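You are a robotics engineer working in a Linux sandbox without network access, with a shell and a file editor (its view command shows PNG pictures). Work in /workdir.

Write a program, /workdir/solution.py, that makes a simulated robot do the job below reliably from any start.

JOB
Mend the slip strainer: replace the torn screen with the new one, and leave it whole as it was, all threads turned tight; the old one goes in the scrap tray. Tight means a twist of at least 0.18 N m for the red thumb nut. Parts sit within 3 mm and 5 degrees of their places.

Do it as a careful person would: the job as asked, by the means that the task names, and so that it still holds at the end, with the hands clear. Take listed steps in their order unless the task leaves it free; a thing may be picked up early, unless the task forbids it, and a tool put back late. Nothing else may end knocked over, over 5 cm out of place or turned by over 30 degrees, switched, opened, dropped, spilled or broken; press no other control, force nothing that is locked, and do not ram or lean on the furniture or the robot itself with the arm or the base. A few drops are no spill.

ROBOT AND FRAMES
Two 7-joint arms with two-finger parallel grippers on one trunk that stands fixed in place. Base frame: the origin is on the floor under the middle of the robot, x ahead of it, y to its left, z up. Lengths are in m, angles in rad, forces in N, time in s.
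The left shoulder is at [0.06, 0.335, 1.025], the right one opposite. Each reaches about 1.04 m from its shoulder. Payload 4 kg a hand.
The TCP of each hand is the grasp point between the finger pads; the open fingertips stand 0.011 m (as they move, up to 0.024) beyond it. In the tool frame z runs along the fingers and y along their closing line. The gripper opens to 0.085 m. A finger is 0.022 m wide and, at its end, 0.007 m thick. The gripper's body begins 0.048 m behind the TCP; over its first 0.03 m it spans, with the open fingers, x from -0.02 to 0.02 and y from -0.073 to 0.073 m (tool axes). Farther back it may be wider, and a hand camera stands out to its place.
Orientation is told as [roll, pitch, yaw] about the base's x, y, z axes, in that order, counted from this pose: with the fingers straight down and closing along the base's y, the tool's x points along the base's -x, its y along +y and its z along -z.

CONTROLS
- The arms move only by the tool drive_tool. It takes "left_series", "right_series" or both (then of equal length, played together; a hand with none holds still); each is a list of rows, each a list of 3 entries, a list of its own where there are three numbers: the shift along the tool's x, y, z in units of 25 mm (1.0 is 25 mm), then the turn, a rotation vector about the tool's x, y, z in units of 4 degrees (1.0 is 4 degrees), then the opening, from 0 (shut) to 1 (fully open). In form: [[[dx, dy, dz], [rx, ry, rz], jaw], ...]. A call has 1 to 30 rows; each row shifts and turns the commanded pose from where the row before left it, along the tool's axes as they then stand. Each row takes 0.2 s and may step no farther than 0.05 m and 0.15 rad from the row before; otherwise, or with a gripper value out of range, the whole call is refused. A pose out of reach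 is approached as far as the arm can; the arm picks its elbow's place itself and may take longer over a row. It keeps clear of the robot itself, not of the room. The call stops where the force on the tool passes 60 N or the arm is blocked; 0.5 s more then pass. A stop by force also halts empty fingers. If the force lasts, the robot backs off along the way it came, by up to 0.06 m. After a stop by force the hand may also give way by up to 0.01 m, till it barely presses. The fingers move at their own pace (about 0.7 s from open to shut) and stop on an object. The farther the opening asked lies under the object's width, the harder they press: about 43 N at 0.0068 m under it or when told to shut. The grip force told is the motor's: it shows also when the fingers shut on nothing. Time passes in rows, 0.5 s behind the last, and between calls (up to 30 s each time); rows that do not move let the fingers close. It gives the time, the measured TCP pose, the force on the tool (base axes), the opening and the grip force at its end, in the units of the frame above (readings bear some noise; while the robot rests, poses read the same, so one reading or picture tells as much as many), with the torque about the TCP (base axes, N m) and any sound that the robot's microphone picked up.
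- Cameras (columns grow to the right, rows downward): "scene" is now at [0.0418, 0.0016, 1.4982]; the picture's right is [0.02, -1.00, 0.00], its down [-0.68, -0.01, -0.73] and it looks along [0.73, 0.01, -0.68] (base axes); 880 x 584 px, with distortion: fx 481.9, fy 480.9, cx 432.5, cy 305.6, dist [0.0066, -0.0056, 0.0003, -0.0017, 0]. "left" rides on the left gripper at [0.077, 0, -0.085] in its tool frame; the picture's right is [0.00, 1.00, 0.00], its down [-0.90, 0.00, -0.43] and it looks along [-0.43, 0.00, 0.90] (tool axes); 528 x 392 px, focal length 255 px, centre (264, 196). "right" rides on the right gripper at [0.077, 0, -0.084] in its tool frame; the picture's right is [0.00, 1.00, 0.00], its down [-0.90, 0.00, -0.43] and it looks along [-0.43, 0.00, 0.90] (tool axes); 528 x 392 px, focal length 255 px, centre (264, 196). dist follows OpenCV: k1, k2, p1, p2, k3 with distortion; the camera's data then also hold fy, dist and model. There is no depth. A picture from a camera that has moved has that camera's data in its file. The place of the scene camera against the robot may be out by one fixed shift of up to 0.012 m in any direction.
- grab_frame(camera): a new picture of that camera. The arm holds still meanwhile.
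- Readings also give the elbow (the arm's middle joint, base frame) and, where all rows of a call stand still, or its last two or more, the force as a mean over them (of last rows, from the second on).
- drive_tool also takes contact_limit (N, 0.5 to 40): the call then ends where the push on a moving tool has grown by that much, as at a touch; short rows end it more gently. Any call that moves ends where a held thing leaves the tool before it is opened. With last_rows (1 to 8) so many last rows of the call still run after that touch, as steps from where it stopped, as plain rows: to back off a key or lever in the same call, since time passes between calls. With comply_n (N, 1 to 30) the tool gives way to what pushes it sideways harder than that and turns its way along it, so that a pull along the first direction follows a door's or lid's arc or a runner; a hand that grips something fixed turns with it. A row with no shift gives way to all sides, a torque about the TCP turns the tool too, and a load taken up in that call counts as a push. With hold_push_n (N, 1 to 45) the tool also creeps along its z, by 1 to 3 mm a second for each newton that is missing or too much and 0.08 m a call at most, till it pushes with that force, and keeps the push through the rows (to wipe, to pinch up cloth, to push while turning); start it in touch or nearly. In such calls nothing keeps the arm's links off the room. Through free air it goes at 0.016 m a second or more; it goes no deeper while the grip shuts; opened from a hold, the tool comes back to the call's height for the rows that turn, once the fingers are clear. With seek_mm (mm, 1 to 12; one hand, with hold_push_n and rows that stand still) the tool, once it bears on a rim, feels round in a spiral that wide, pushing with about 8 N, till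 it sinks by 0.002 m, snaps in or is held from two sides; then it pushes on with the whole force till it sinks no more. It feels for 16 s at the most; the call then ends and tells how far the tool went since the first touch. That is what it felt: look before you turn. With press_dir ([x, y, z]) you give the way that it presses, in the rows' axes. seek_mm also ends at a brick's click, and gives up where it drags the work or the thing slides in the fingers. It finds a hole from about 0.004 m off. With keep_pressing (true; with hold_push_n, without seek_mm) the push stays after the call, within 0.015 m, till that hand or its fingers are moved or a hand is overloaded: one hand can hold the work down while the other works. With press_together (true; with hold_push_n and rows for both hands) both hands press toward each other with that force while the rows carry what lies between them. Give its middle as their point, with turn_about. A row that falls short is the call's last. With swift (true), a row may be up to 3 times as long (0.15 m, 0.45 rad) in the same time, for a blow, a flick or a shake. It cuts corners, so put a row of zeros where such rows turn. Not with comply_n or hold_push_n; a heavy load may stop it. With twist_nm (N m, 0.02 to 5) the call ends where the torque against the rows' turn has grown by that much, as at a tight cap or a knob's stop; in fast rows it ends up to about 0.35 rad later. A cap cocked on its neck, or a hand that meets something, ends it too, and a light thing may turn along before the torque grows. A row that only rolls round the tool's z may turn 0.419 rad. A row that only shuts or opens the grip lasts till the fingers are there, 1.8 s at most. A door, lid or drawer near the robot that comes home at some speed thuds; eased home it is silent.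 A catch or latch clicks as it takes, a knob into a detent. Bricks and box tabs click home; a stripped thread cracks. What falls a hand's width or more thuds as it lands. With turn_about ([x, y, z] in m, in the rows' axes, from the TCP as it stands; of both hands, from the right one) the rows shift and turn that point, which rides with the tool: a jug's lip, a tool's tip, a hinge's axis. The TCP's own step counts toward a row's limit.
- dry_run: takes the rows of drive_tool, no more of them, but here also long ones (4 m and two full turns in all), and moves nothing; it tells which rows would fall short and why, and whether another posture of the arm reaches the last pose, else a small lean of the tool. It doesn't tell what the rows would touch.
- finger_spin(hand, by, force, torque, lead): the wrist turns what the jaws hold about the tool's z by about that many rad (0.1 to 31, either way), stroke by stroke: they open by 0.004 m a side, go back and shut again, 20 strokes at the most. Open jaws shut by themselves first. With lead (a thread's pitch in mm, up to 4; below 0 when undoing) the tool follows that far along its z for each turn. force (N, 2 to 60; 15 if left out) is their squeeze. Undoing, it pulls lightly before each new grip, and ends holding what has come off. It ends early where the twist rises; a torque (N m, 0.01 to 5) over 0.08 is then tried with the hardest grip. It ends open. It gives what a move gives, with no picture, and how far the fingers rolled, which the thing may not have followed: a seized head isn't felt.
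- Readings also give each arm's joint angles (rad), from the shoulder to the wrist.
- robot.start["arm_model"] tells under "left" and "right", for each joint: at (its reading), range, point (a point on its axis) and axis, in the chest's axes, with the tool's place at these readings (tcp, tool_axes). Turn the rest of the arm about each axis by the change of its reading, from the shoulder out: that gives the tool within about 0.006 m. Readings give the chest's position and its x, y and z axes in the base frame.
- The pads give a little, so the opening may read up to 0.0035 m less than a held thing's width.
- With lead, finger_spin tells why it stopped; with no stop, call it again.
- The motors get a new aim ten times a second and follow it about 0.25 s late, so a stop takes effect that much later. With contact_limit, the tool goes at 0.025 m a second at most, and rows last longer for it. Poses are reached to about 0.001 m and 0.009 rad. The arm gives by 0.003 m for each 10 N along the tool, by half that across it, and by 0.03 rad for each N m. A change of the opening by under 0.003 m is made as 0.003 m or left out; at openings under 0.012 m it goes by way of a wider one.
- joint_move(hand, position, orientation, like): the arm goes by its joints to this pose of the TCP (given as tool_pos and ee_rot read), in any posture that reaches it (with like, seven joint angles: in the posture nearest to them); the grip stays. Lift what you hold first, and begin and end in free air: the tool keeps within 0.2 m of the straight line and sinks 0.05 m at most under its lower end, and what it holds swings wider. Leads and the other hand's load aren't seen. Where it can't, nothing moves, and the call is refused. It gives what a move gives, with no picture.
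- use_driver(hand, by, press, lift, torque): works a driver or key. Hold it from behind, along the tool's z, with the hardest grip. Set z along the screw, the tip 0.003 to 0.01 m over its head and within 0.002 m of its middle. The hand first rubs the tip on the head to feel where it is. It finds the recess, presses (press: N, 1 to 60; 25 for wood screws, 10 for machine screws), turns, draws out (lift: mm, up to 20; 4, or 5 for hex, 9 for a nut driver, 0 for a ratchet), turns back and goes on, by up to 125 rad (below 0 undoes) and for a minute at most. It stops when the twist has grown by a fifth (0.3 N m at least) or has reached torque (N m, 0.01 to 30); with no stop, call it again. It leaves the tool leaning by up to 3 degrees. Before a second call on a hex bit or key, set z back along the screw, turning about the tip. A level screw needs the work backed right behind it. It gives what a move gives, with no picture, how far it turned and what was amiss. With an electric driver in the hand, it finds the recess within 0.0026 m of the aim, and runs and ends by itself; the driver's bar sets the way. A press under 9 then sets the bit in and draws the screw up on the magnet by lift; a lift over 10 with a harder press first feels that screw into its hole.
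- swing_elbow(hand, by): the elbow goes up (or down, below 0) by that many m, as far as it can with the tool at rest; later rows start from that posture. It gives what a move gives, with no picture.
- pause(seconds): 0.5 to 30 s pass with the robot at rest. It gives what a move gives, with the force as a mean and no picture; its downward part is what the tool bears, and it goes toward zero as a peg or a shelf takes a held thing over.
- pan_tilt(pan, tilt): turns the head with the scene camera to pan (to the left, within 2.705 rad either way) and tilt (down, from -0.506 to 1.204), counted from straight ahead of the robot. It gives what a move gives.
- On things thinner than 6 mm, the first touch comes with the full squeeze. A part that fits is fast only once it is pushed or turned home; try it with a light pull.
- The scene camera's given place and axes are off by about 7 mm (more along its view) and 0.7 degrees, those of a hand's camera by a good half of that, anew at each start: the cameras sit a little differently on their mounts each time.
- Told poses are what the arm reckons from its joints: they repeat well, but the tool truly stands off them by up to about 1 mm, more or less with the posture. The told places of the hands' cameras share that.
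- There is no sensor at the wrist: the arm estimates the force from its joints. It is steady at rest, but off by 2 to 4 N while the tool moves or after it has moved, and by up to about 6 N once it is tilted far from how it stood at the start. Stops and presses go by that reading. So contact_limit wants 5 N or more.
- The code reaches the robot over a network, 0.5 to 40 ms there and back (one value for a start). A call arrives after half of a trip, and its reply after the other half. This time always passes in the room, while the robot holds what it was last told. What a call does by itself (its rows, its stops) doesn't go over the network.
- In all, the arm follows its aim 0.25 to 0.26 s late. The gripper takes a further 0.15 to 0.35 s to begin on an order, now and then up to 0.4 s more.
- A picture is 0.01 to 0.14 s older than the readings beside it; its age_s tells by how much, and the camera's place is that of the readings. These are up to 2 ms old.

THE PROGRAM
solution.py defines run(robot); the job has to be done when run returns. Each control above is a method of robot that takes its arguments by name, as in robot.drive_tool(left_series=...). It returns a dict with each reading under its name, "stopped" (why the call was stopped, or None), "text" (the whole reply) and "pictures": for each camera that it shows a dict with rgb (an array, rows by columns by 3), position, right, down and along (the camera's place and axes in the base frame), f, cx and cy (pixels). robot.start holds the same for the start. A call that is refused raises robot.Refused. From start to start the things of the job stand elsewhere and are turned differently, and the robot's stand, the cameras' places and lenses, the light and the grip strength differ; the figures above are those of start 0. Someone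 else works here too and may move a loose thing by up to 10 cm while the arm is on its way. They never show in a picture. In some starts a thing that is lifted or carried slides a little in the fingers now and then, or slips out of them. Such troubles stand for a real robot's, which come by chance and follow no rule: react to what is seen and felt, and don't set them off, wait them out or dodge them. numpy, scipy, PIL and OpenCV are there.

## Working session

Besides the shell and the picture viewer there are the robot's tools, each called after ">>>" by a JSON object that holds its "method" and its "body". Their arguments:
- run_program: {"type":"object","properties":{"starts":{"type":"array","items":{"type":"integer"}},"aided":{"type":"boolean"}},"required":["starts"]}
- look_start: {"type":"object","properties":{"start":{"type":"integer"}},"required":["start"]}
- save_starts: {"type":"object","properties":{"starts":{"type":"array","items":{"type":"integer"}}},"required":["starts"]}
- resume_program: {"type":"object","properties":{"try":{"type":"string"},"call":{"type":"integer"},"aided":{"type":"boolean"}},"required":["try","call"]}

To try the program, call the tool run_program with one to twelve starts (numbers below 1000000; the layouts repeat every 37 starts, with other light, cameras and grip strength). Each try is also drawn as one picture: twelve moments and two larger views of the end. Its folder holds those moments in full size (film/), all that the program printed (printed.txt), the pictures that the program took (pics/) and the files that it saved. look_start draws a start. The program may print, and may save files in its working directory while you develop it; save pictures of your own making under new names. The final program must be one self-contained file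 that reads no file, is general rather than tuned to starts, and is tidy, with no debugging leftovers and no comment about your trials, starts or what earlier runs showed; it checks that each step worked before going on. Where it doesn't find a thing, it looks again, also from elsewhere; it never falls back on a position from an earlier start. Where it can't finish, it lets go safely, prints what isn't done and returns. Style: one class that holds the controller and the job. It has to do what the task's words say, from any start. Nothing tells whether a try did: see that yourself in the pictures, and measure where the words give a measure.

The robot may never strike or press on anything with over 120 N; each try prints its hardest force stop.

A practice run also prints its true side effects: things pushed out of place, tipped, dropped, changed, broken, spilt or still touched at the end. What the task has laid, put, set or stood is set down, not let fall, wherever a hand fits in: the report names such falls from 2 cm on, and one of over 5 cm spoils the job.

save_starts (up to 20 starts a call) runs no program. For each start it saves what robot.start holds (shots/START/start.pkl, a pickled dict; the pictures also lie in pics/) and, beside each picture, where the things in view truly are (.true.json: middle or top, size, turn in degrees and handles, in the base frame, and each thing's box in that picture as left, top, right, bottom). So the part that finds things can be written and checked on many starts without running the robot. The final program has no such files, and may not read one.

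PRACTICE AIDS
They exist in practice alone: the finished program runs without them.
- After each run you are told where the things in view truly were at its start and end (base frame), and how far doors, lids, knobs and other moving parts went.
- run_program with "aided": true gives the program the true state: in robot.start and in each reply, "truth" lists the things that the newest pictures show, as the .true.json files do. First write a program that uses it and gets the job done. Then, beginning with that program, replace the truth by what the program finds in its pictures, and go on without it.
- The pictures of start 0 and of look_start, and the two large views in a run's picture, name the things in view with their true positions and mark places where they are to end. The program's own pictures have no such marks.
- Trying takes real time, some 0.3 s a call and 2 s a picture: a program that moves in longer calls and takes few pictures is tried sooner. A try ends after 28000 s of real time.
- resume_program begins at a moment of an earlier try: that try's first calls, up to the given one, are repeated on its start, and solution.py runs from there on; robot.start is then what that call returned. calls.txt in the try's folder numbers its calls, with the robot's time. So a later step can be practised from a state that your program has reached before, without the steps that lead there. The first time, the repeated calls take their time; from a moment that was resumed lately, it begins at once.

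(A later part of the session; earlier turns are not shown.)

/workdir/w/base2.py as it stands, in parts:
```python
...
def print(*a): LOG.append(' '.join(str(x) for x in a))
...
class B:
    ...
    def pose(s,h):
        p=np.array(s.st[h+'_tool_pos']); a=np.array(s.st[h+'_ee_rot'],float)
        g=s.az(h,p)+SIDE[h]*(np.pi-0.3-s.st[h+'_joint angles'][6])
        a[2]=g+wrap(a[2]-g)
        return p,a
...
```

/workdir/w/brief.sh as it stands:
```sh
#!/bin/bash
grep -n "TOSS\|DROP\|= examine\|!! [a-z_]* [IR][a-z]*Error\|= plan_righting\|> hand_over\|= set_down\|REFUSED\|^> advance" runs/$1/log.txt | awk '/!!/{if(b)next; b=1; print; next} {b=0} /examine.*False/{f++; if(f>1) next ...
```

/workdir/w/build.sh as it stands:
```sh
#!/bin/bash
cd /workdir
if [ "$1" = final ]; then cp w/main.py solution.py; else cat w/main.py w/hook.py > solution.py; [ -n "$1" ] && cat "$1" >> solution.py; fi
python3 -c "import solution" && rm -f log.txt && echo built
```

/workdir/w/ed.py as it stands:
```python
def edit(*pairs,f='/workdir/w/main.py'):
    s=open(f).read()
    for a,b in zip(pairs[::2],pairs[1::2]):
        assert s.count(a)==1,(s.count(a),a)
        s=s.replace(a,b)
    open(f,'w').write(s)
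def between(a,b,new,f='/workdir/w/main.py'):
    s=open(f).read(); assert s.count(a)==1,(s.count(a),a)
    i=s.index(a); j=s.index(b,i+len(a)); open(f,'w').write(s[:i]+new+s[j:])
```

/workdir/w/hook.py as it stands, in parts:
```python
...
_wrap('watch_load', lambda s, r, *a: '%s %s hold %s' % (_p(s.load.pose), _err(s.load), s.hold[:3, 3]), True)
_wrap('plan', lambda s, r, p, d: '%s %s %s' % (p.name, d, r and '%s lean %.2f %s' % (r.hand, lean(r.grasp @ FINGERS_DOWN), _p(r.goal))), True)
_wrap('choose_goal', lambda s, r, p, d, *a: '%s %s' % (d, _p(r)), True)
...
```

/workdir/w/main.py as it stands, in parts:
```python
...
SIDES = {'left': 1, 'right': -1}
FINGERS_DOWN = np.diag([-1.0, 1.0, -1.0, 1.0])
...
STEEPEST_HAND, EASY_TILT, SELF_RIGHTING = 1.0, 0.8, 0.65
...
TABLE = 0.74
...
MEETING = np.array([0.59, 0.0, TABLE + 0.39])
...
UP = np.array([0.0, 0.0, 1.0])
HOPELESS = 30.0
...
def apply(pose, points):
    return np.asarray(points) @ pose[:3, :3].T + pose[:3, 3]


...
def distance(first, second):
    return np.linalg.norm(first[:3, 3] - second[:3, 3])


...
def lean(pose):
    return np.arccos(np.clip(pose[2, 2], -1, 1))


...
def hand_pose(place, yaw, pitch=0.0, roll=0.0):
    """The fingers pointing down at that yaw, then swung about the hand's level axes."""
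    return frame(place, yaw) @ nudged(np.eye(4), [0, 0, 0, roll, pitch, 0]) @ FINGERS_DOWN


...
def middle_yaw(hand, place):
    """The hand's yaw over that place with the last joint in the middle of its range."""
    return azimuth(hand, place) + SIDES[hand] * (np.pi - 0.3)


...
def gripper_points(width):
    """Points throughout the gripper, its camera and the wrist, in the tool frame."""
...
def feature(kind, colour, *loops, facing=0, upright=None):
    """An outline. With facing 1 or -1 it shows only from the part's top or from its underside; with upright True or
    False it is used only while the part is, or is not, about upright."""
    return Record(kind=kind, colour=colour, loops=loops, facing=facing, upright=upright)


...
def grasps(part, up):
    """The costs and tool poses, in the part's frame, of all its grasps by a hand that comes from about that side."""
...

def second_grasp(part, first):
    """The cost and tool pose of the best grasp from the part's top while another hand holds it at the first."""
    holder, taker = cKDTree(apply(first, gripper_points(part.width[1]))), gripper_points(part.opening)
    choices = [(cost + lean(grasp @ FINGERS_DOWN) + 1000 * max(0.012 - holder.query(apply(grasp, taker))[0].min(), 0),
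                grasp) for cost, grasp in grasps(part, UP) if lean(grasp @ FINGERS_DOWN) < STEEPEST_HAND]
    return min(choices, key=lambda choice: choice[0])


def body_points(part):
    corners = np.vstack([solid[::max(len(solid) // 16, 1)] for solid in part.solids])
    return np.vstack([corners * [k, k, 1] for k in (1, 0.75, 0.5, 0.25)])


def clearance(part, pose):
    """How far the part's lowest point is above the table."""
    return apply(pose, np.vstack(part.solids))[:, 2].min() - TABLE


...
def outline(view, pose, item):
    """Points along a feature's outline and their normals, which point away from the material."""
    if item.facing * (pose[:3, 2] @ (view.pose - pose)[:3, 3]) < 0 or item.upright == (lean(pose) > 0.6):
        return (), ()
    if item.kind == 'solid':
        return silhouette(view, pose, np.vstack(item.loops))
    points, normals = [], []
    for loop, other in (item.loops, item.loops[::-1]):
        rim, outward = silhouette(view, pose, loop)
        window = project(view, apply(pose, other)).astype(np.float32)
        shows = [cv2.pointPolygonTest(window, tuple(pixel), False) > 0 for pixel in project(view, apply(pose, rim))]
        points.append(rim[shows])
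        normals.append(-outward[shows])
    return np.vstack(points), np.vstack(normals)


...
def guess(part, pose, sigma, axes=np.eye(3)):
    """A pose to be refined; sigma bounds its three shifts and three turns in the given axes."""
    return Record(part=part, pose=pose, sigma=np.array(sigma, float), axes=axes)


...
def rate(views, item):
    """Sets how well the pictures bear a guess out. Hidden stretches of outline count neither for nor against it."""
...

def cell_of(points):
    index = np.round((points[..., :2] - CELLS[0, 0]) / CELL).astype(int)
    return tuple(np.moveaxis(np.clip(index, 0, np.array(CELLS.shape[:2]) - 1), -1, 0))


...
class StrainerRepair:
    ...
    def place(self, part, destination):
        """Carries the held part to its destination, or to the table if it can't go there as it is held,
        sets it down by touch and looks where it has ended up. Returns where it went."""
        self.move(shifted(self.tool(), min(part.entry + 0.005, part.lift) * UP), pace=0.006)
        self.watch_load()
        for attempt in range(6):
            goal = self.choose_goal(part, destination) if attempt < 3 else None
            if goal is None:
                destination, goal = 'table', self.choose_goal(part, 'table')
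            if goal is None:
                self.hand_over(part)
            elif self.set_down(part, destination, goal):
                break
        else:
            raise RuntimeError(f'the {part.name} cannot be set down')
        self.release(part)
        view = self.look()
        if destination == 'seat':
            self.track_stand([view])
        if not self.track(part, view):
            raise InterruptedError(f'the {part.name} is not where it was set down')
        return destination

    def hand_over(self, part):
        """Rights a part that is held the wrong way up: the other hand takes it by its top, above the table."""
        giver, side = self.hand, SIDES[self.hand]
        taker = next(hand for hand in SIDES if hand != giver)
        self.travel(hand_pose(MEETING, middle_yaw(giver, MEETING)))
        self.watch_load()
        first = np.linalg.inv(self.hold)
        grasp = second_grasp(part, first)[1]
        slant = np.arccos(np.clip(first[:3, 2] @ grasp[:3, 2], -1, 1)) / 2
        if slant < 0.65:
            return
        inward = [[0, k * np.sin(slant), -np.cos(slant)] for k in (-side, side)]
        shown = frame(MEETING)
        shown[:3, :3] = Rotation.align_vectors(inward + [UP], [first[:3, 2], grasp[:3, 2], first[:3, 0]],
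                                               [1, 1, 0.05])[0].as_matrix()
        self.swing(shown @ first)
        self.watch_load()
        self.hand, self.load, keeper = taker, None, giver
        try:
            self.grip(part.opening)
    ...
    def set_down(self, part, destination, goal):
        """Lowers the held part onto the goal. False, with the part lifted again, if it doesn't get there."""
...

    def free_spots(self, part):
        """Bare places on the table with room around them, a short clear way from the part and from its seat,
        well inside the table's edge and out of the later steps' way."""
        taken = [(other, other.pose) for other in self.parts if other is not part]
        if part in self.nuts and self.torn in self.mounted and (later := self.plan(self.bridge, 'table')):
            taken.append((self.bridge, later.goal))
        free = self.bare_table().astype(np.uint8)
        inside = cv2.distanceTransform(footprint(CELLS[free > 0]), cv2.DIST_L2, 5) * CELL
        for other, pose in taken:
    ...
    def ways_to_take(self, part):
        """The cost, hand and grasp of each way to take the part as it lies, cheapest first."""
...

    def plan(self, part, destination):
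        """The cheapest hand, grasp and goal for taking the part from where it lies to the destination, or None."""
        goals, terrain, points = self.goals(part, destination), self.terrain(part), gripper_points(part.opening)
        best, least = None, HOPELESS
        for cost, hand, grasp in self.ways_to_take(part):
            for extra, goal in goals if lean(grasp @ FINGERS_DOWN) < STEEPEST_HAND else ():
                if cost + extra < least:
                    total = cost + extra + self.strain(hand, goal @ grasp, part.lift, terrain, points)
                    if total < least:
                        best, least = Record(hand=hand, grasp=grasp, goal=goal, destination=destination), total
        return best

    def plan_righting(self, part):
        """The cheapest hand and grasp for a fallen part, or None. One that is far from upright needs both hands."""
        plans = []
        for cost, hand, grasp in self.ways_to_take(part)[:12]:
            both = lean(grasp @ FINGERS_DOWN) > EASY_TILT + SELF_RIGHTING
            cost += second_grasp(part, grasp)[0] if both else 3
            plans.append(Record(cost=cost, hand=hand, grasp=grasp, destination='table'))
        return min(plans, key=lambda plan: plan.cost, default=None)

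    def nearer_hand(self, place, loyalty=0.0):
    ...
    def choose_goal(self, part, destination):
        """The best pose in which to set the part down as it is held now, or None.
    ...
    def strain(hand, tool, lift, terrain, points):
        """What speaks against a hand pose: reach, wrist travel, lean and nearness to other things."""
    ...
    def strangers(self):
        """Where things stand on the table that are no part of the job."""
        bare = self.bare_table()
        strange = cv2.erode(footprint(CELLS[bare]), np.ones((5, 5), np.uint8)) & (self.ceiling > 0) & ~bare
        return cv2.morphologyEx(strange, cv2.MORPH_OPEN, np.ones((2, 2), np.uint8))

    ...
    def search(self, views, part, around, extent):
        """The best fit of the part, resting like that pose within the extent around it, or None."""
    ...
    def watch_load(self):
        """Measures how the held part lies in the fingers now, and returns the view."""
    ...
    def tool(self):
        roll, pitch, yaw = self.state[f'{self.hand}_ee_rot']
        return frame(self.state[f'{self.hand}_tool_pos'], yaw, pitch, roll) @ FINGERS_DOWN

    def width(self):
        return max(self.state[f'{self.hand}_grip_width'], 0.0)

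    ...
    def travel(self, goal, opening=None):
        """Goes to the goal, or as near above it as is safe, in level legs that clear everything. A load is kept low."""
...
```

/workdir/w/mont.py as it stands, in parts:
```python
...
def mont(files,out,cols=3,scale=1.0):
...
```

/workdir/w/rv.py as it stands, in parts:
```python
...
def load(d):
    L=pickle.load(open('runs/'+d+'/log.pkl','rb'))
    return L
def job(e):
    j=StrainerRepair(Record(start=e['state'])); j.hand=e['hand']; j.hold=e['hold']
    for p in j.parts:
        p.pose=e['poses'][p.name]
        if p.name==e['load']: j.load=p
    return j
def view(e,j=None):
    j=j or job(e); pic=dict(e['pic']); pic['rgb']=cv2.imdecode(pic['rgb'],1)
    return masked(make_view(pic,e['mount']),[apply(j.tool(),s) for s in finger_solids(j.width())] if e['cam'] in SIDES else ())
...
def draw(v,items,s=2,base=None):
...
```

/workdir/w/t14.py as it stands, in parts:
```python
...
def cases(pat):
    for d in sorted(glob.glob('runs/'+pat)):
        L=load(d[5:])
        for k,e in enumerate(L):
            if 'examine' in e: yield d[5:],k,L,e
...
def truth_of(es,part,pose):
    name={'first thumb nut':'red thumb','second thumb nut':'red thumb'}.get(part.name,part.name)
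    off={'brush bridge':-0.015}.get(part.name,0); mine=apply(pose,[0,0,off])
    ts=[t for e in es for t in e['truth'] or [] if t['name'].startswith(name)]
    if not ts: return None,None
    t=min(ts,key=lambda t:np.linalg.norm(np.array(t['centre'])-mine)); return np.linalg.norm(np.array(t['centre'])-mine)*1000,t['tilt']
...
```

```bash
cd /workdir/w; python3 - <<'EOF'
from ed import *
edit('''    if item.facing * (pose[:3, 2] @ (view.pose - pose)[:3, 3]) < 0 or item.upright == (lean(pose) > 0.6):
        return (), ()
''','''    above = pose[:3, 2] @ (view.pose - pose)[:3, 3] / distance(view.pose, pose)
    if item.facing * above < 0 or item.upright == (lean(pose) > 0.6 or above < 0.15):
        return (), ()
''','''    False it is used only while the part is, or is not, about upright."""''','''    False it is used only while the part is, or is not, about upright and seen from above."""''')
between('def second_grasp(part, first):','def body_points','''def second_grasps(part, first):
    """The costs and tool poses of the grasps from the part's top while another hand holds it at the first."""
    holder, taker = cKDTree(apply(first, gripper_points(part.width[1]))), gripper_points(part.opening)
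    for cost, grasp in grasps(part, UP):
        if lean(grasp @ FINGERS_DOWN) < STEEPEST_HAND and first[:3, 2] @ grasp[:3, 2] < 0.27:
            crowding = max(0.012 - holder.query(apply(grasp, taker))[0].min(), 0)
            yield cost + lean(grasp @ FINGERS_DOWN) + 2000 * crowding, grasp


''')
edit('''        for attempt in range(6):
            goal = self.choose_goal(part, destination) if attempt < 3 else None
            if goal is None:
                destination, goal = 'table', self.choose_goal(part, 'table')
            if goal is None:
                self.hand_over(part)
            elif self.set_down(part, destination, goal):
                break
        else:
''','''        for attempt in range(6):
            for destination in [destination] * (attempt < 3) + self.refuges(part):
                if (goal := self.choose_goal(part, destination)) is not None:
                    break
            if goal is None:
                destination = 'table'
                self.hand_over(part)
            elif self.set_down(part, destination, goal):
                break
        else:
''','''        """Carries the held part to its destination, or to the table if it can't go there as it is held,''',
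'''        """Carries the held part to its destination, or to a refuge if it can't go there as it is held,''',
'''        taker = next(hand for hand in SIDES if hand != giver)
        self.travel(hand_pose(MEETING, middle_yaw(giver, MEETING)))
        self.watch_load()
        first = np.linalg.inv(self.hold)
        grasp = second_grasp(part, first)[1]
        slant = np.arccos(np.clip(first[:3, 2] @ grasp[:3, 2], -1, 1)) / 2
        if slant < 0.65:
            return
''','''        self.travel(hand_pose(MEETING, middle_yaw(giver, MEETING)))
        self.watch_load()
        first = np.linalg.inv(self.hold)
        if not (plan := self.plan_hand_over(part, giver, first)):
            return
        taker, grasp = plan.hand, plan.grasp
        slant = np.arccos(np.clip(first[:3, 2] @ grasp[:3, 2], -1, 1)) / 2
''','''    def plan(self, part, destination):
        """The cheapest hand, grasp and goal for taking the part from where it lies to the destination, or None."""
        goals, terrain, points = self.goals(part, destination), self.terrain(part), gripper_points(part.opening)
        best, least = None, HOPELESS
        for cost, hand, grasp in self.ways_to_take(part):
            for extra, goal in goals if lean(grasp @ FINGERS_DOWN) < STEEPEST_HAND else ():
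                if cost + extra < least:
                    total = cost + extra + self.strain(hand, goal @ grasp, part.lift, terrain, points)
                    if total < least:
                        best, least = Record(hand=hand, grasp=grasp, goal=goal, destination=destination), total
        return best
''','''    def plan(self, part, destination, ways=None):
        """The cheapest hand, grasp and goal for taking the part from where it lies to the destination, or None."""
        goals, terrain, points = self.goals(part, destination), self.terrain(part), gripper_points(part.opening)
        best, least = None, HOPELESS
        for cost, hand, grasp in self.ways_to_take(part) if ways is None else ways:
            for extra, goal in goals if lean(grasp @ FINGERS_DOWN) < STEEPEST_HAND else ():
                if cost + extra < least:
                    total = cost + extra + self.strain(hand, goal @ grasp, part.lift, terrain, points)
                    if total < least:
                        least = total
                        best = Record(cost=total, hand=hand, grasp=grasp, goal=goal, destination=destination)
        return best

    def plan_hand_over(self, part, giver, first):
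        """The cheapest way for the other hand to take a part over from this grasp and set it down, or None."""
        taker = next(hand for hand in SIDES if hand != giver)
        ways = sorted(((cost, taker, grasp) for cost, grasp in second_grasps(part, first)), key=lambda way: way[0])
        return cheapest(self.plan(part, destination, ways) for destination in self.refuges(part))
''','''        for cost, hand, grasp in self.ways_to_take(part)[:12]:
            both = lean(grasp @ FINGERS_DOWN) > EASY_TILT + SELF_RIGHTING
            cost += second_grasp(part, grasp)[0] if both else 3
            plans.append(Record(cost=cost, hand=hand, grasp=grasp, destination='table'))
        return min(plans, key=lambda plan: plan.cost, default=None)
''','''        for cost, hand, grasp in self.ways_to_take(part)[:12]:
            both = lean(grasp @ FINGERS_DOWN) > EASY_TILT + SELF_RIGHTING
            cost += min((extra for extra, _ in second_grasps(part, grasp)), default=HOPELESS) if both else 3
            plans.append(Record(cost=cost, hand=hand, grasp=grasp, destination='table'))
        return cheapest(plans)
''','''def cell_of(points):''','''def cheapest(plans):
    return min(filter(None, plans), key=lambda plan: plan.cost, default=None)


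def cell_of(points):''','''    def free_spots(self, part):''','''    def refuges(self, part):
        """Where a part may be put in between. The table can be too crowded for the bridge."""
        return ['table', 'seat'] if part is self.bridge else ['table']

    def free_spots(self, part):''')
EOF
cd ..; sed -i "s/_wrap('plan', lambda s, r, p, d: /_wrap('plan', lambda s, r, p, d, *a: /" w/hook.py
cat > w/t38.py <<'EOF'
from t14 import *
for d,k in (('030_start1084',53),('030_start1080',None),('030_start1078',None),('030_start1075',111)):
    L=load(d)
    if k is None:
        import re
        t=open('runs/'+d+'/log.txt').read(); k=int(re.search(r'> hand_over.*?pic (\d+)',t,re.S).group(1))
    e=L[k]; j=job(e); j.ceiling=pickle.load(open('runs/'+d+'/map.pkl','rb'))['ceiling']; j.mounted=[j.torn]
    j.hold=np.linalg.inv(j.tool())@e['after']['brush bridge']; first=np.linalg.inv(j.hold); t=time.time()
    print([(round(c,1),round(lean(g@FINGERS_DOWN),2)) for c,g in second_grasps(j.bridge,first)])
    p=j.plan_hand_over(j.bridge,j.hand,first)
    print(d,j.hand,p and (p.destination,round(p.cost,1),lean(p.grasp@FINGERS_DOWN),p.goal[:3,3]),time.time()-t)
L=load('030_start1075')
for k in range(100,108):
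    e=L[k]; j=job(e); v=view(e); j.look=lambda: v
    j.hold=np.linalg.inv(job(L[100]).tool())@L[100]['after']['brush bridge']
    bf=M.best_fit
    def spy(*a):
        r=bf(*a); print('   ',r and '%.2f/%.2f'%(r.seen,r.agreement),end=''); return r
    M.best_fit=spy; j.watch_load(); M.best_fit=bf
    print(k,j.hold[:3,3],np.degrees(lean(j.bridge.pose)).round(),truth_of([e],j.bridge,j.bridge.pose))
EOF
python3 w/t38.py
```

```text
[(np.float64(0.3), np.float64(0.3)), (np.float64(0.0), np.float64(0.0)), (np.float64(0.3), np.float64(0.25)), (np.float64(0.4), np.float64(0.45)), (np.float64(0.6), np.float64(0.6)), (np.float64(0.3), np.float64(0.3)), (np.float64(0.0), np.float64(0.0)), (np.float64(0.3), np.float64(0.25)), (np.float64(0.4), np.float64(0.45)), (np.float64(0.6), np.float64(0.6))]
030_start1084 left ('seat', np.float64(1.5), np.float64(0.2500000000000002), array([0.639 , 0.0932, 0.868 ])) 0.5472590923309326
[(np.float64(0.3), np.float64(0.3)), (np.float64(0.0), np.float64(0.0)), (np.float64(0.3), np.float64(0.25)), (np.float64(4.6), np.float64(0.45)), (np.float64(18.6), np.float64(0.6)), (np.float64(3.8), np.float64(0.3)), (np.float64(0.0), np.float64(0.0)), (np.float64(0.3), np.float64(0.25)), (np.float64(0.4), np.float64(0.45)), (np.float64(0.6), np.float64(0.6))]
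030_start1080 left ('seat', np.float64(1.2), np.float64(0.2500000000000002), array([0.6319, 0.0419, 0.868 ])) 0.45671725273132324
[(np.float64(4.8), np.float64(0.3)), (np.float64(0.0), np.float64(0.0)), (np.float64(0.3), np.float64(0.25)), (np.float64(0.4), np.float64(0.45)), (np.float64(0.6), np.float64(0.6)), (np.float64(0.3), np.float64(0.3)), (np.float64(0.0), np.float64(0.0)), (np.float64(0.3), np.float64(0.25)), (np.float64(3.8), np.float64(0.45)), (np.float64(9.8), np.float64(0.6))]
030_start1078 right ('seat', np.float64(0.2), np.float64(0.0), array([0.6338, 0.0219, 0.868 ])) 0.4408400058746338
[(np.float64(0.3), np.float64(0.3)), (np.float64(0.0), np.float64(0.0)), (np.float64(0.3), np.float64(0.25)), (np.float64(0.4), np.float64(0.45)), (np.float64(0.6), np.float64(0.6)), (np.float64(0.3), np.float64(0.3)), (np.float64(0.0), np.float64(0.0)), (np.float64(0.3), np.float64(0.25)), (np.float64(0.4), np.float64(0.45)), (np.float64(0.6), np.float64(0.6))]
030_start1075 right ('seat', np.float64(0.4), np.float64(0.0), array([0.651 , 0.0959, 0.868 ])) 0.4627871513366699
    0.61/0.96    0.63/0.98100 [0.0533 0.0003 0.0364] 50.0 (np.float64(1.4018220763870413), 50)
    0.64/0.98    0.61/0.98101 [ 0.053  -0.0002  0.0381] 41.0 (np.float64(1.232029081107298), 41)
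    None    0.65/0.98102 [ 0.0532 -0.      0.0383] 35.0 (np.float64(0.907009233630861), 34)
    0.28/0.80    0.34/0.90103 [ 0.0492 -0.0002  0.0445] 36.0 (np.float64(7.227493870058883), 28)
    0.29/0.72    0.35/0.93104 [ 0.0553 -0.0002  0.0385] 37.0 (np.float64(1.5591175503954244), 28)
    0.65/0.98    0.68/0.97105 [0.0532 0.0002 0.0366] 74.0 (np.float64(1.0936698209481308), 74)
    None    0.29/0.91106 [0.0519 0.0002 0.033 ] 47.0 (np.float64(11.748676869066111), 32)
    None    0.56/0.85107 [0.0488 0.0002 0.062 ] 59.0 (np.float64(14.574376421182942), 32)
```

```bash
cd /workdir; cat > w/t39.py <<'EOF'
from t14 import *
L=load('030_start1075'); hold=np.linalg.inv(job(L[100]).tool())@L[101]['after']['brush bridge']; hold=np.linalg.inv(job(L[102]).tool())@L[102]['after']['brush bridge']
ims=[]
for k in (102,103,104,106):
    e=L[k]; j=job(e); v=view(e); ims.append(draw(v,[(j.bridge,j.tool()@hold)],1))
mont(ims,'w/a.png',2)
EOF
python3 w/t39.py
```

```text
(no output)
```

View /workdir/w/a.png

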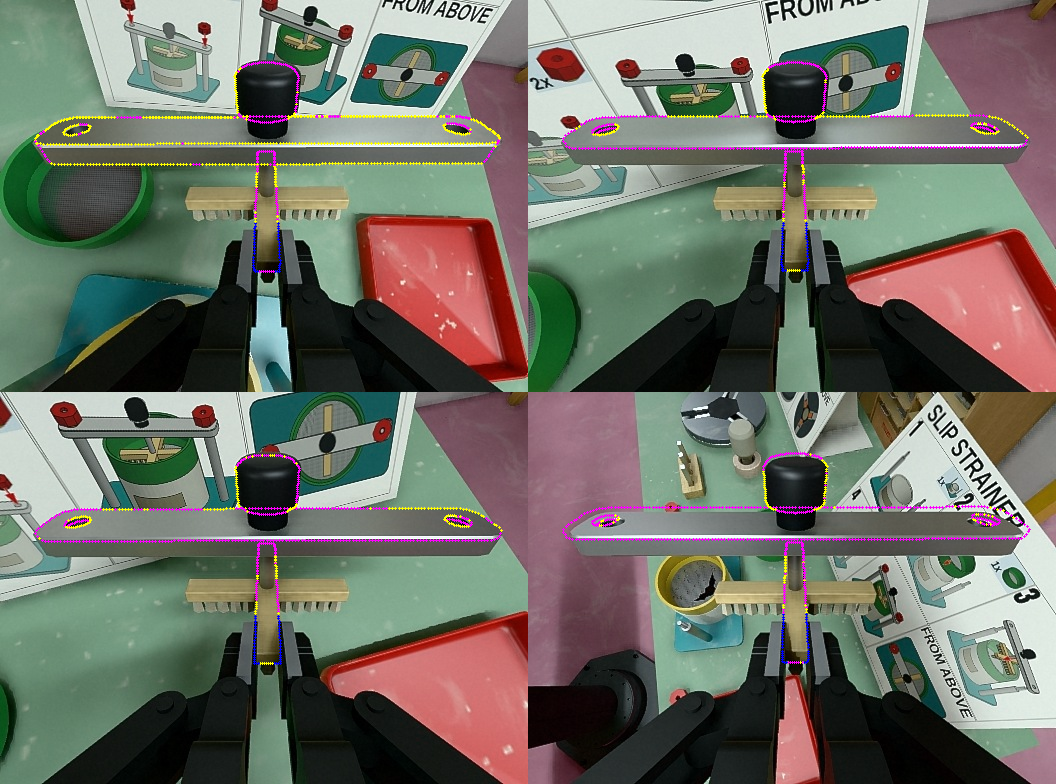

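```bash
cd /workdir/w; python3 - <<'EOF'
from ed import *
edit('''    above = pose[:3, 2] @ (view.pose - pose)[:3, 3] / distance(view.pose, pose)
    if item.facing * above < 0 or item.upright == (lean(pose) > 0.6 or above < 0.15):
''','''    _, beside, above = (view.pose - pose)[:3, 3] @ pose[:3, :3] / distance(view.pose, pose)
    if item.facing * above < 0 or item.upright == (lean(pose) > 0.6 - 0.48 * abs(beside)):
''','''about upright and seen from above."""''','''about upright; seen from beside, a slight lean counts."""''')
EOF
cd ..; python3 w/t38.py | tail -8; awk 'length>120' w/main.py
```

```text
    0.61/0.96    0.63/0.98100 [0.0533 0.0003 0.0364] 50.0 (np.float64(1.4018220763870413), 50)
    0.64/0.98    0.62/0.99101 [ 0.053  -0.0002  0.0381] 41.0 (np.float64(1.232029081107298), 41)
    0.66/0.97    0.66/0.97102 [0.0531 0.     0.0382] 34.0 (np.float64(1.0884623548326162), 34)
    0.66/0.97    0.65/0.97103 [0.0531 0.0007 0.0377] 27.0 (np.float64(1.3729660803868164), 28)
    0.66/0.98    0.64/0.97104 [0.0532 0.0004 0.0382] 27.0 (np.float64(1.1148818478071552), 28)
    0.65/0.98    0.68/0.97105 [0.0532 0.0002 0.0366] 74.0 (np.float64(1.0936698209481308), 74)
    0.47/0.94    0.72/0.99106 [0.0517 0.0001 0.04  ] 32.0 (np.float64(1.0825084601461146), 32)
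    0.47/0.91    0.68/0.98107 [0.0515 0.0007 0.0399] 32.0 (np.float64(1.0948790980539012), 32)
```

```bash
cd /workdir; w/build.sh w/exp7.py
```

```text
built
```

>>> {"method": "run_program", "body": {"starts": [1075,1080,1084,1085,1086,1087], "aided": true}}

```text
start 1075: the program ran to its end; ended at 1167 s after 421 calls; force stops 0; side effects: none; picture: runs/031_start1075/film.png
truly, at the start (base frame, m): strainer stand middle [0.649, 0.096, 0.811], turned -99.0 degrees; new screen middle [0.808, 0.193, 0.76], turned -176.0 degrees; brush bridge middle [0.649, 0.096, 0.853], turned -99.0 degrees; red thumb nut middle [0.662, 0.18, 0.876], turned -99.0 degrees; red thumb nut middle [0.636, 0.012, 0.876], turned -99.0 degrees; torn screen middle [0.649, 0.096, 0.827], turned -99.0 degrees; mend scrap top [0.7, -0.178, 0.744], turned -90.0 degrees; square rod middle [0.655, 0.374, 0.781], turned -90.0 degrees; square rod middle [0.655, 0.41, 0.781], turned -90.0 degrees; square rod middle [0.655, 0.446, 0.781], turned -90.0 degrees; rod block middle [0.655, 0.41, 0.752], turned -90.0 degrees; scrap tray middle [0.7, -0.178, 0.754], turned -90.0 degrees; upturned bud vase middle [0.795, 0.41, 0.799], turned -90.0 degrees
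truly, at the end (base frame, m): strainer stand middle [0.649, 0.096, 0.811], turned -99.0 degrees; new screen middle [0.808, 0.193, 0.76], turned -176.0 degrees; brush bridge middle [0.7, 0.28, 0.781], turned 15.0 degrees; red thumb nut middle [0.599, 0.329, 0.748], turned -166.0 degrees; red thumb nut middle [0.572, -0.08, 0.748], turned -46.0 degrees; torn screen middle [0.65, 0.096, 0.827], turned -102.0 degrees; mend scrap top [0.7, -0.178, 0.744], turned -90.0 degrees; square rod middle [0.655, 0.446, 0.781], turned -90.0 degrees; square rod middle [0.655, 0.41, 0.781], turned -90.0 degrees
calls 421 time 1167 cpu 129

start 1080: the program ran to its end; ended at 1079 s after 324 calls; force stops 0; side effects: mend bridge on the floor; picture: runs/031_start1080/film.png
truly, at the start (base frame, m): strainer stand middle [0.631, 0.041, 0.811], turned -80.0 degrees; new screen middle [0.66, 0.246, 0.76], turned 19.0 degrees; brush bridge middle [0.631, 0.041, 0.853], turned -80.0 degrees; red thumb nut middle [0.616, 0.124, 0.876], turned -80.0 degrees; red thumb nut middle [0.646, -0.043, 0.876], turned -80.0 degrees; torn screen middle [0.631, 0.041, 0.827], turned -80.0 degrees; mend scrap top [0.65, -0.178, 0.744], turned -90.0 degrees; square rod middle [0.605, 0.374, 0.781], turned -90.0 degrees; square rod middle [0.605, 0.41, 0.781], turned -90.0 degrees; square rod middle [0.605, 0.446, 0.781], turned -90.0 degrees; rod block middle [0.605, 0.41, 0.752], turned -90.0 degrees; upturned bud vase middle [0.745, 0.41, 0.799], turned -90.0 degrees; bisque collar middle [0.745, 0.41, 0.755], turned -90.0 degrees
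truly, at the end (base frame, m): strainer stand middle [0.631, 0.041, 0.811], turned -80.0 degrees; new screen middle [0.659, 0.208, 0.76], turned -1.0 degrees; brush bridge middle [-0.121, 0.251, 0.041], turned -25.0 degrees; red thumb nut middle [0.72, 0.161, 0.748], turned 104.0 degrees; red thumb nut middle [0.531, -0.061, 0.748], turned -45.0 degrees; torn screen middle [0.631, 0.041, 0.827], turned -80.0 degrees; mend scrap top [0.65, -0.178, 0.744], turned -90.0 degrees; scrap tray middle [0.65, -0.178, 0.754], turned -90.0 degrees; square rod middle [0.605, 0.446, 0.781], turned -90.0 degrees; square rod middle [0.605, 0.41, 0.781], turned -90.0 degrees; square rod middle [0.605, 0.374, 0.781], turned -90.0 degrees; rod block middle [0.605, 0.41, 0.752], turned -90.0 degrees
rror(f'the {part.name} is nowhere to be seen')
RuntimeError: the brush bridge is nowhere to be seen

calls 324 time 1079 cpu 134

start 1084: the program ran to its end; ended at 1132 s after 350 calls; force stops 0; side effects: mend bridge on the floor; picture: runs/031_start1084/film.png
truly, at the start (base frame, m): strainer stand middle [0.639, 0.091, 0.811], turned -100.0 degrees; new screen middle [0.827, 0.124, 0.76], turned 99.0 degrees; brush bridge middle [0.639, 0.091, 0.853], turned -100.0 degrees; red thumb nut middle [0.653, 0.175, 0.876], turned -100.0 degrees; red thumb nut middle [0.625, 0.007, 0.876], turned -100.0 degrees; torn screen middle [0.639, 0.091, 0.827], turned -100.0 degrees; mend scrap top [0.7, -0.178, 0.744], turned -90.0 degrees; square rod middle [0.655, 0.374, 0.781], turned -90.0 degrees; square rod middle [0.655, 0.41, 0.781], turned -90.0 degrees; square rod middle [0.655, 0.446, 0.781], turned -90.0 degrees; rod block middle [0.655, 0.41, 0.752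], turned -90.0 degrees; upturned bud vase middle [0.795, 0.41, 0.799], turned -90.0 degrees; scrap tray middle [0.7, -0.178, 0.754], turned -90.0 degrees
truly, at the end (base frame, m): strainer stand middle [0.639, 0.091, 0.811], turned -100.0 degrees; new screen middle [0.827, 0.124, 0.76], turned 99.0 degrees; brush bridge middle [0.236, 0.008, 0.057], turned 68.0 degrees; red thumb nut middle [0.581, 0.289, 0.748], turned 0.0 degrees; red thumb nut middle [0.572, -0.091, 0.748], turned -30.0 degrees; torn screen middle [0.64, 0.092, 0.827], turned -102.0 degrees; mend scrap top [0.7, -0.178, 0.744], turned -90.0 degrees; scrap tray middle [0.7, -0.178, 0.754], turned -90.0 degrees; square rod middle [0.653, 0.454, 0.781], turned -89.0 degrees; square rod middle [0.653, 0.418, 0.781], turned -89.0 degrees; square rod middle [0.653, 0.382, 0.781], turned -89.0 degrees; rod block middle [0.653, 0.419, 0.752], turned -89.0 degrees
rror(f'the {part.name} is nowhere to be seen')
RuntimeError: the brush bridge is nowhere to be seen

calls 350 time 1132 cpu 169

start 1085: the program ran to its end; ended at 1458 s after 528 calls; force stops 0; side effects: none; picture: runs/031_start1085/film.png
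truly, at the start (base frame, m): strainer stand middle [0.652, 0.015, 0.811], turned -76.0 degrees; new screen middle [0.827, 0.037, 0.76], turned -12.0 degrees; brush bridge middle [0.652, 0.015, 0.853], turned -76.0 degrees; red thumb nut middle [0.632, 0.097, 0.876], turned -76.0 degrees; red thumb nut middle [0.672, -0.068, 0.876], turned -76.0 degrees; torn screen middle [0.652, 0.015, 0.827], turned -76.0 degrees; mend scrap top [0.7, -0.228, 0.744], turned -90.0 degrees; square rod middle [0.655, 0.324, 0.781], turned -90.0 degrees; square rod middle [0.655, 0.36, 0.781], turned -90.0 degrees; square rod middle [0.655, 0.396, 0.781], turned -90.0 degrees; rod block middle [0.655, 0.36, 0.752], turned -90.0 degrees
truly, at the end (base frame, m): strainer stand middle [0.652, 0.014, 0.811], turned -76.0 degrees; new screen middle [0.831, 0.033, 0.76], turned -12.0 degrees; brush bridge middle [0.681, 0.218, 0.781], turned 149.0 degrees; red thumb nut middle [0.591, 0.18, 0.748], turned 30.0 degrees; red thumb nut middle [0.582, -0.119, 0.748], turned 0.0 degrees; torn screen middle [0.652, 0.014, 0.827], turned -76.0 degrees; mend scrap top [0.7, -0.228, 0.744], turned -90.0 degrees; square rod middle [0.655, 0.401, 0.781], turned -91.0 degrees
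calls 528 time 1458 cpu 155

start 1086: the program ran to its end; ended at 963 s after 273 calls; force stops 0; side effects: mend bridge on the floor; picture: runs/031_start1086/film.png
truly, at the start (base frame, m): strainer stand middle [0.628, 0.108, 0.811], turned -89.0 degrees; new screen middle [0.796, 0.06, 0.76], turned -178.0 degrees; brush bridge middle [0.628, 0.108, 0.853], turned -89.0 degrees; red thumb nut middle [0.626, 0.193, 0.876], turned -89.0 degrees; red thumb nut middle [0.629, 0.023, 0.876], turned -89.0 degrees; torn screen middle [0.628, 0.108, 0.827], turned -89.0 degrees; mend scrap top [0.622, -0.18, 0.744], turned -46.0 degrees; square rod middle [0.605, 0.31, 0.781], turned -90.0 degrees; square rod middle [0.605, 0.274, 0.781], turned -90.0 degrees; square rod middle [0.605, 0.346, 0.781], turned -90.0 degrees; rod block middle [0.605, 0.31, 0.752], turned -90.0 degrees; scrap tray middle [0.622, -0.18, 0.754], turned -46.0 degrees; upturned bud vase middle [0.745, 0.31, 0.799], turned -90.0 degrees; bisque collar middle [0.745, 0.31, 0.755], turned -90.0 degrees
truly, at the end (base frame, m): strainer stand middle [0.628, 0.108, 0.811], turned -89.0 degrees; new screen middle [0.796, 0.06, 0.76], turned -178.0 degrees; brush bridge middle [0.1, -0.362, 0.041], turned 13.0 degrees; red thumb nut middle [0.542, 0.26, 0.748], turned -15.0 degrees; red thumb nut middle [0.542, -0.05, 0.748], turned -30.0 degrees; torn screen middle [0.628, 0.108, 0.827], turned -89.0 degrees; mend scrap top [0.622, -0.18, 0.744], turned -46.0 degrees; chuck plate middle [0.72, 0.505, 0.753], turned -90.0 degrees; upturned bud vase middle [0.745, 0.31, 0.799], turned -90.0 degrees; leaflet middle [0.975, 0.505, 0.873], turned -90.0 degrees; square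 rod middle [0.605, 0.346, 0.781], turned -90.0 degrees; bisque collar middle [0.745, 0.31, 0.755], turned -90.0 degrees; square rod middle [0.605, 0.31, 0.781], turned -90.0 degrees; rod block middle [0.605, 0.31, 0.752], turned -90.0 degrees; square rod middle [0.605, 0.274, 0.781], turned -90.0 degrees
rror(f'the {part.name} is nowhere to be seen')
RuntimeError: the brush bridge is nowhere to be seen

calls 273 time 963 cpu 126

start 1087: the program ran to its end; ended at 1157 s after 337 calls; force stops 0; side effects: mend bridge on the floor; picture: runs/031_start1087/film.png
truly, at the start (base frame, m): strainer stand middle [0.682, -0.047, 0.811], turned -94.0 degrees; new screen middle [0.749, 0.168, 0.76], turned 7.0 degrees; brush bridge middle [0.682, -0.047, 0.853], turned -94.0 degrees; red thumb nut middle [0.687, 0.038, 0.876], turned -94.0 degrees; red thumb nut middle [0.676, -0.132, 0.876], turned -94.0 degrees; torn screen middle [0.682, -0.047, 0.827], turned -94.0 degrees; mend scrap top [0.7, -0.278, 0.744], turned -90.0 degrees; square rod middle [0.655, 0.274, 0.781], turned -90.0 degrees; square rod middle [0.655, 0.31, 0.781], turned -90.0 degrees; square rod middle [0.655, 0.346, 0.781], turned -90.0 degrees; rod block middle [0.655, 0.31, 0.752], turned -90.0 degrees; scrap tray middle [0.7, -0.278, 0.754], turned -90.0 degrees
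truly, at the end (base frame, m): strainer stand middle [0.682, -0.047, 0.811], turned -94.0 degrees; new screen middle [0.749, 0.168, 0.76], turned 7.0 degrees; brush bridge middle [0.245, -0.359, 0.041], turned -11.0 degrees; red thumb nut middle [0.588, 0.231, 0.748], turned 135.0 degrees; red thumb nut middle [0.571, -0.13, 0.748], turned -1.0 degrees; torn screen middle [0.682, -0.047, 0.827], turned -94.0 degrees; mend scrap top [0.7, -0.278, 0.744], turned -90.0 degrees; square rod middle [0.655, 0.346, 0.781], turned -90.0 degrees; square rod middle [0.655, 0.31, 0.781], turned -90.0 degrees; chuck plate middle [0.77, 0.505, 0.753], turned -90.0 degrees; rod block middle [0.655, 0.31, 0.752], turned -90.0 degrees; square rod middle [0.655, 0.274, 0.781], turned -90.0 degrees; upturned bud vase middle [0.795, 0.31, 0.799], turned -90.0 degrees; bisque collar middle [0.795, 0.31, 0.755], turned -90.0 degrees
again the brush bridge is not where it was
rror(f'the {part.name} is nowhere to be seen')
RuntimeError: the brush bridge is nowhere to be seen

calls 337 time 1157 cpu 180
```

```bash
cd /workdir; for s in 1075 1080 1084 1085 1086 1087; do echo == $s; w/brief.sh 031_start$s 150 | tail -n +7 | grep -v "^[0-9]*:> adv" | awk '/examine.*True/{e++; if(e%2==1) next} {print}' | head -24; done
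```

```text
== 1075
322:TOSS brush bridge [0.6815 0.2638 0.9330 y100 l60.6]
353: = examine brush bridge True [0.7026 0.2161 0.8017 y105 l11.2] ERR [0.1, -0.4, 0.0] yaw -0.1 tilt 11 
413: = set_down True 
455:TOSS brush bridge [0.6744 0.2756 0.8943 y100 l54.9]
482: = examine brush bridge True [0.6856 0.2271 0.8004 y-57 l7.9] ERR [0.3, 0.1, -0.5] yaw -0.5 tilt 8 
539: = set_down True 
580:TOSS brush bridge [0.6743 0.2749 0.8998 y-80 l51.4]
606: = examine brush bridge True [0.6839 0.2357 0.8003 y109 l6.6] ERR [0.5, 0.0, 0.4] yaw 0.2 tilt 6 
664: = set_down True 
706:TOSS brush bridge [0.6626 0.2701 0.9075 y100 l60.6]
734: = examine brush bridge True [0.6814 0.2220 0.8009 y-58 l8.7] ERR [-0.0, -0.3, 0.1] yaw -0.2 tilt 9 
792: = set_down True 
== 1080
344:TOSS brush bridge [0.6749 0.3696 1.0574 y-72 l47.5]
376: = examine brush bridge True [0.7024 0.3060 0.7960 y-47 l0.0] ERR [-0.6, 1.0, 0.0] yaw 0.6 tilt 0 
380: = plan_righting left lean 0.00 
418:TOSS brush bridge [0.5653 0.3200 1.0514 y-71 l60.5]
434: = examine brush bridge False [0.5653 0.3200 1.0514 y-71 l60.5] ERR [683.8, 56.2, 1003.1] yaw -46.3 tilt 0 
547: = examine brush bridge False [0.6387 -0.0345 0.8655 y87 l140.7] ERR [759.3, -276.0, 836.1] yaw -67.9 tilt 0 
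583: !! find RuntimeError the brush bridge is nowhere to be seen
== 1084
324:TOSS brush bridge [0.6739 0.2742 0.8518 y100 l54.5]
352: = examine brush bridge True [0.6905 0.2122 0.8016 y111 l10.6] ERR [0.3, 0.7, -0.1] yaw -1.1 tilt 11 
410: = set_down True 
451:TOSS brush bridge [0.6747 0.2740 0.8910 y100 l53.8]
478: = examine brush bridge True [0.7099 0.2392 0.7960 y-82 l0.0] ERR [0.9, 1.2, 0.0] yaw 0.1 tilt 0 
527:TOSS brush bridge [0.5798 0.2470 0.8596 y-80 l60.5]
541: = examine brush bridge False [0.5798 0.2470 0.8596 y-80 l60.5] ERR [340.1, 226.4, 795.3] yaw 32.2 tilt 67 
661: !! find RuntimeError the brush bridge is nowhere to be seen
== 1085
345:TOSS brush bridge [0.6704 0.2283 0.8615 y-84 l55.9]
373: = examine brush bridge True [0.6644 0.1761 0.7960 y-75 l0.0] ERR [0.4, 1.1, 0.0] yaw -0.2 tilt 0 
408:TOSS brush bridge [0.6697 0.2294 0.9115 y-84 l48.2]
436: = examine brush bridge True [0.7583 0.1612 0.7619 y36 l117.1] ERR [0.3, 1.0, -0.3] yaw -10.2 tilt 117 
441: = plan_righting left lean 2.30 
473: > hand_over brush bridge
543: = set_down True 
575: = examine brush bridge True [0.6530 0.0153 0.8683 y-77 l0.3] ERR [-0.1, 0.3, 0.3] yaw -0.5 tilt 0 
646: = set_down True 
688:TOSS brush bridge [0.6694 0.2299 0.8893 y-84 l62.0]
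716: = examine brush bridge True [0.6900 0.1855 0.7960 y-73 l0.0] ERR [-0.0, 1.5, 0.0] yaw 0.5 tilt 0 
750:TOSS brush bridge [0.6695 0.2294 0.8869 y-84 l60.6]
779: = examine brush bridge True [0.8097 0.1923 0.7616 y-105 l117.1] ERR [0.8, 1.9, -0.5] yaw 0.5 tilt 117 
784: = plan_righting left lean 2.29 
815: > hand_over brush bridge
885: = set_down True 
917: = examine brush bridge True [0.6524 0.0142 0.8680 y-76 l0.5] ERR [0.2, 0.2, 0.0] yaw -0.1 tilt 0 
985: = set_down True 
== 1086
337:TOSS brush bridge [0.3668 -0.1995 0.8482 y-130 l39.6]
355: = examine brush bridge False [0.3668 -0.1995 0.8482 y-130 l39.6] ERR [257.7, 159.5, 795.6] yaw 37.5 tilt 0 
413: = examine brush bridge False [0.8737 -0.2290 0.7662 y97 l146.4] ERR [782.0, 133.1, 737.7] yaw 83.6 tilt 0 
492: !! find RuntimeError the brush bridge is nowhere to be seen
== 1087
332:TOSS brush bridge [0.4552 0.0769 0.8402 y119 l43.7]
350: = examine brush bridge False [0.4552 0.0769 0.8402 y119 l43.7] ERR [201.1, 440.8, 788.4] yaw -50.3 tilt 0 
445: = examine brush bridge True [0.8628 -0.1916 0.8004 y87 l74.8] ERR [630.5, 174.4, 755.4] yaw -81.8 tilt 0 
450: = plan_righting right lean 1.57 
457: !! close_in  the brush bridge is not where it was
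472: = examine brush bridge False [0.8628 -0.1916 0.8004 y87 l74.8] ERR [630.5, 174.4, 755.4] yaw -81.8 tilt 0 
520: = examine brush bridge False [0.8773 0.0454 0.7664 y-69 l148.2] ERR [624.5, 402.7, 738.1] yaw -58.0 tilt 0 
612: !! find RuntimeError the brush bridge is nowhere to be seen
```

```bash
cd /workdir; cat > w/t40.py <<'EOF'
from t14 import *
ims=[]
for d,k,L,e in cases('03[01]*'):
    x=e['examine']
    if x['part']!='brush bridge': continue
    p,p0=e['after'].get('brush bridge'),e['poses']['brush bridge']
    if p is None or np.allclose(p,p0): continue
    j=job(e); es=L[k-2:k+1]; j.ceiling=pickle.load(open('runs/'+d+'/map.pkl','rb'))['ceiling']
    g=guess(j.bridge,p,[0]*6); V=[view(a) for a in es]; rate(V,g); err=truth_of(es,j.bridge,p)[0]
    pts=apply(p,body_points(j.bridge)); S=j.strangers()
    inside=(S[cell_of(pts)]*(pts[:,2]<TABLE+np.maximum(j.ceiling[cell_of(pts)],0.0))).mean()
    if err is None or err>5 or inside>0.1 or g.shares.max()<0.6:
        print(d,k,x['extent'],'err',err and round(err),p[:3,3],'lean %.0f seen %.2f agr %.2f'%(np.degrees(lean(p)),g.seen,g.agreement),g.shares.round(2),'inside %.2f'%inside,'clear %.3f'%clearance(j.bridge,p))
        if (err is None or err>5) and len(ims)<9: ims+=[draw(v,[(j.bridge,p)],1) for v in V]
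mont(ims,'w/a.png',3)
EOF
python3 w/t40.py
```

```text
031_start1080 79 0.17 err 1163 [ 0.6387 -0.0345  0.8655] lean 141 seen 0.15 agr 0.85 [0.06 0.4  0.22] inside 0.00 clear 0.063
031_start1086 57 0.17 err 1083 [ 0.8737 -0.229   0.7662] lean 146 seen 0.29 agr 0.84 [0.19 0.25 0.42] inside 0.33 clear 0.000
031_start1087 63 0.17 err 1000 [ 0.8631 -0.193   0.8003] lean 77 seen 0.28 agr 0.83 [0.23 0.43 0.13] inside 0.31 clear 0.000
031_start1087 66 0.03 err 999 [ 0.8628 -0.1916  0.8004] lean 75 seen 0.27 agr 0.82 [0.24 0.44 0.09] inside 0.29 clear 0.000
031_start1087 79 0.17 err 1047 [0.8773 0.0454 0.7664] lean 148 seen 0.20 agr 0.77 [0.16 0.1  0.37] inside 0.55 clear 0.000
```

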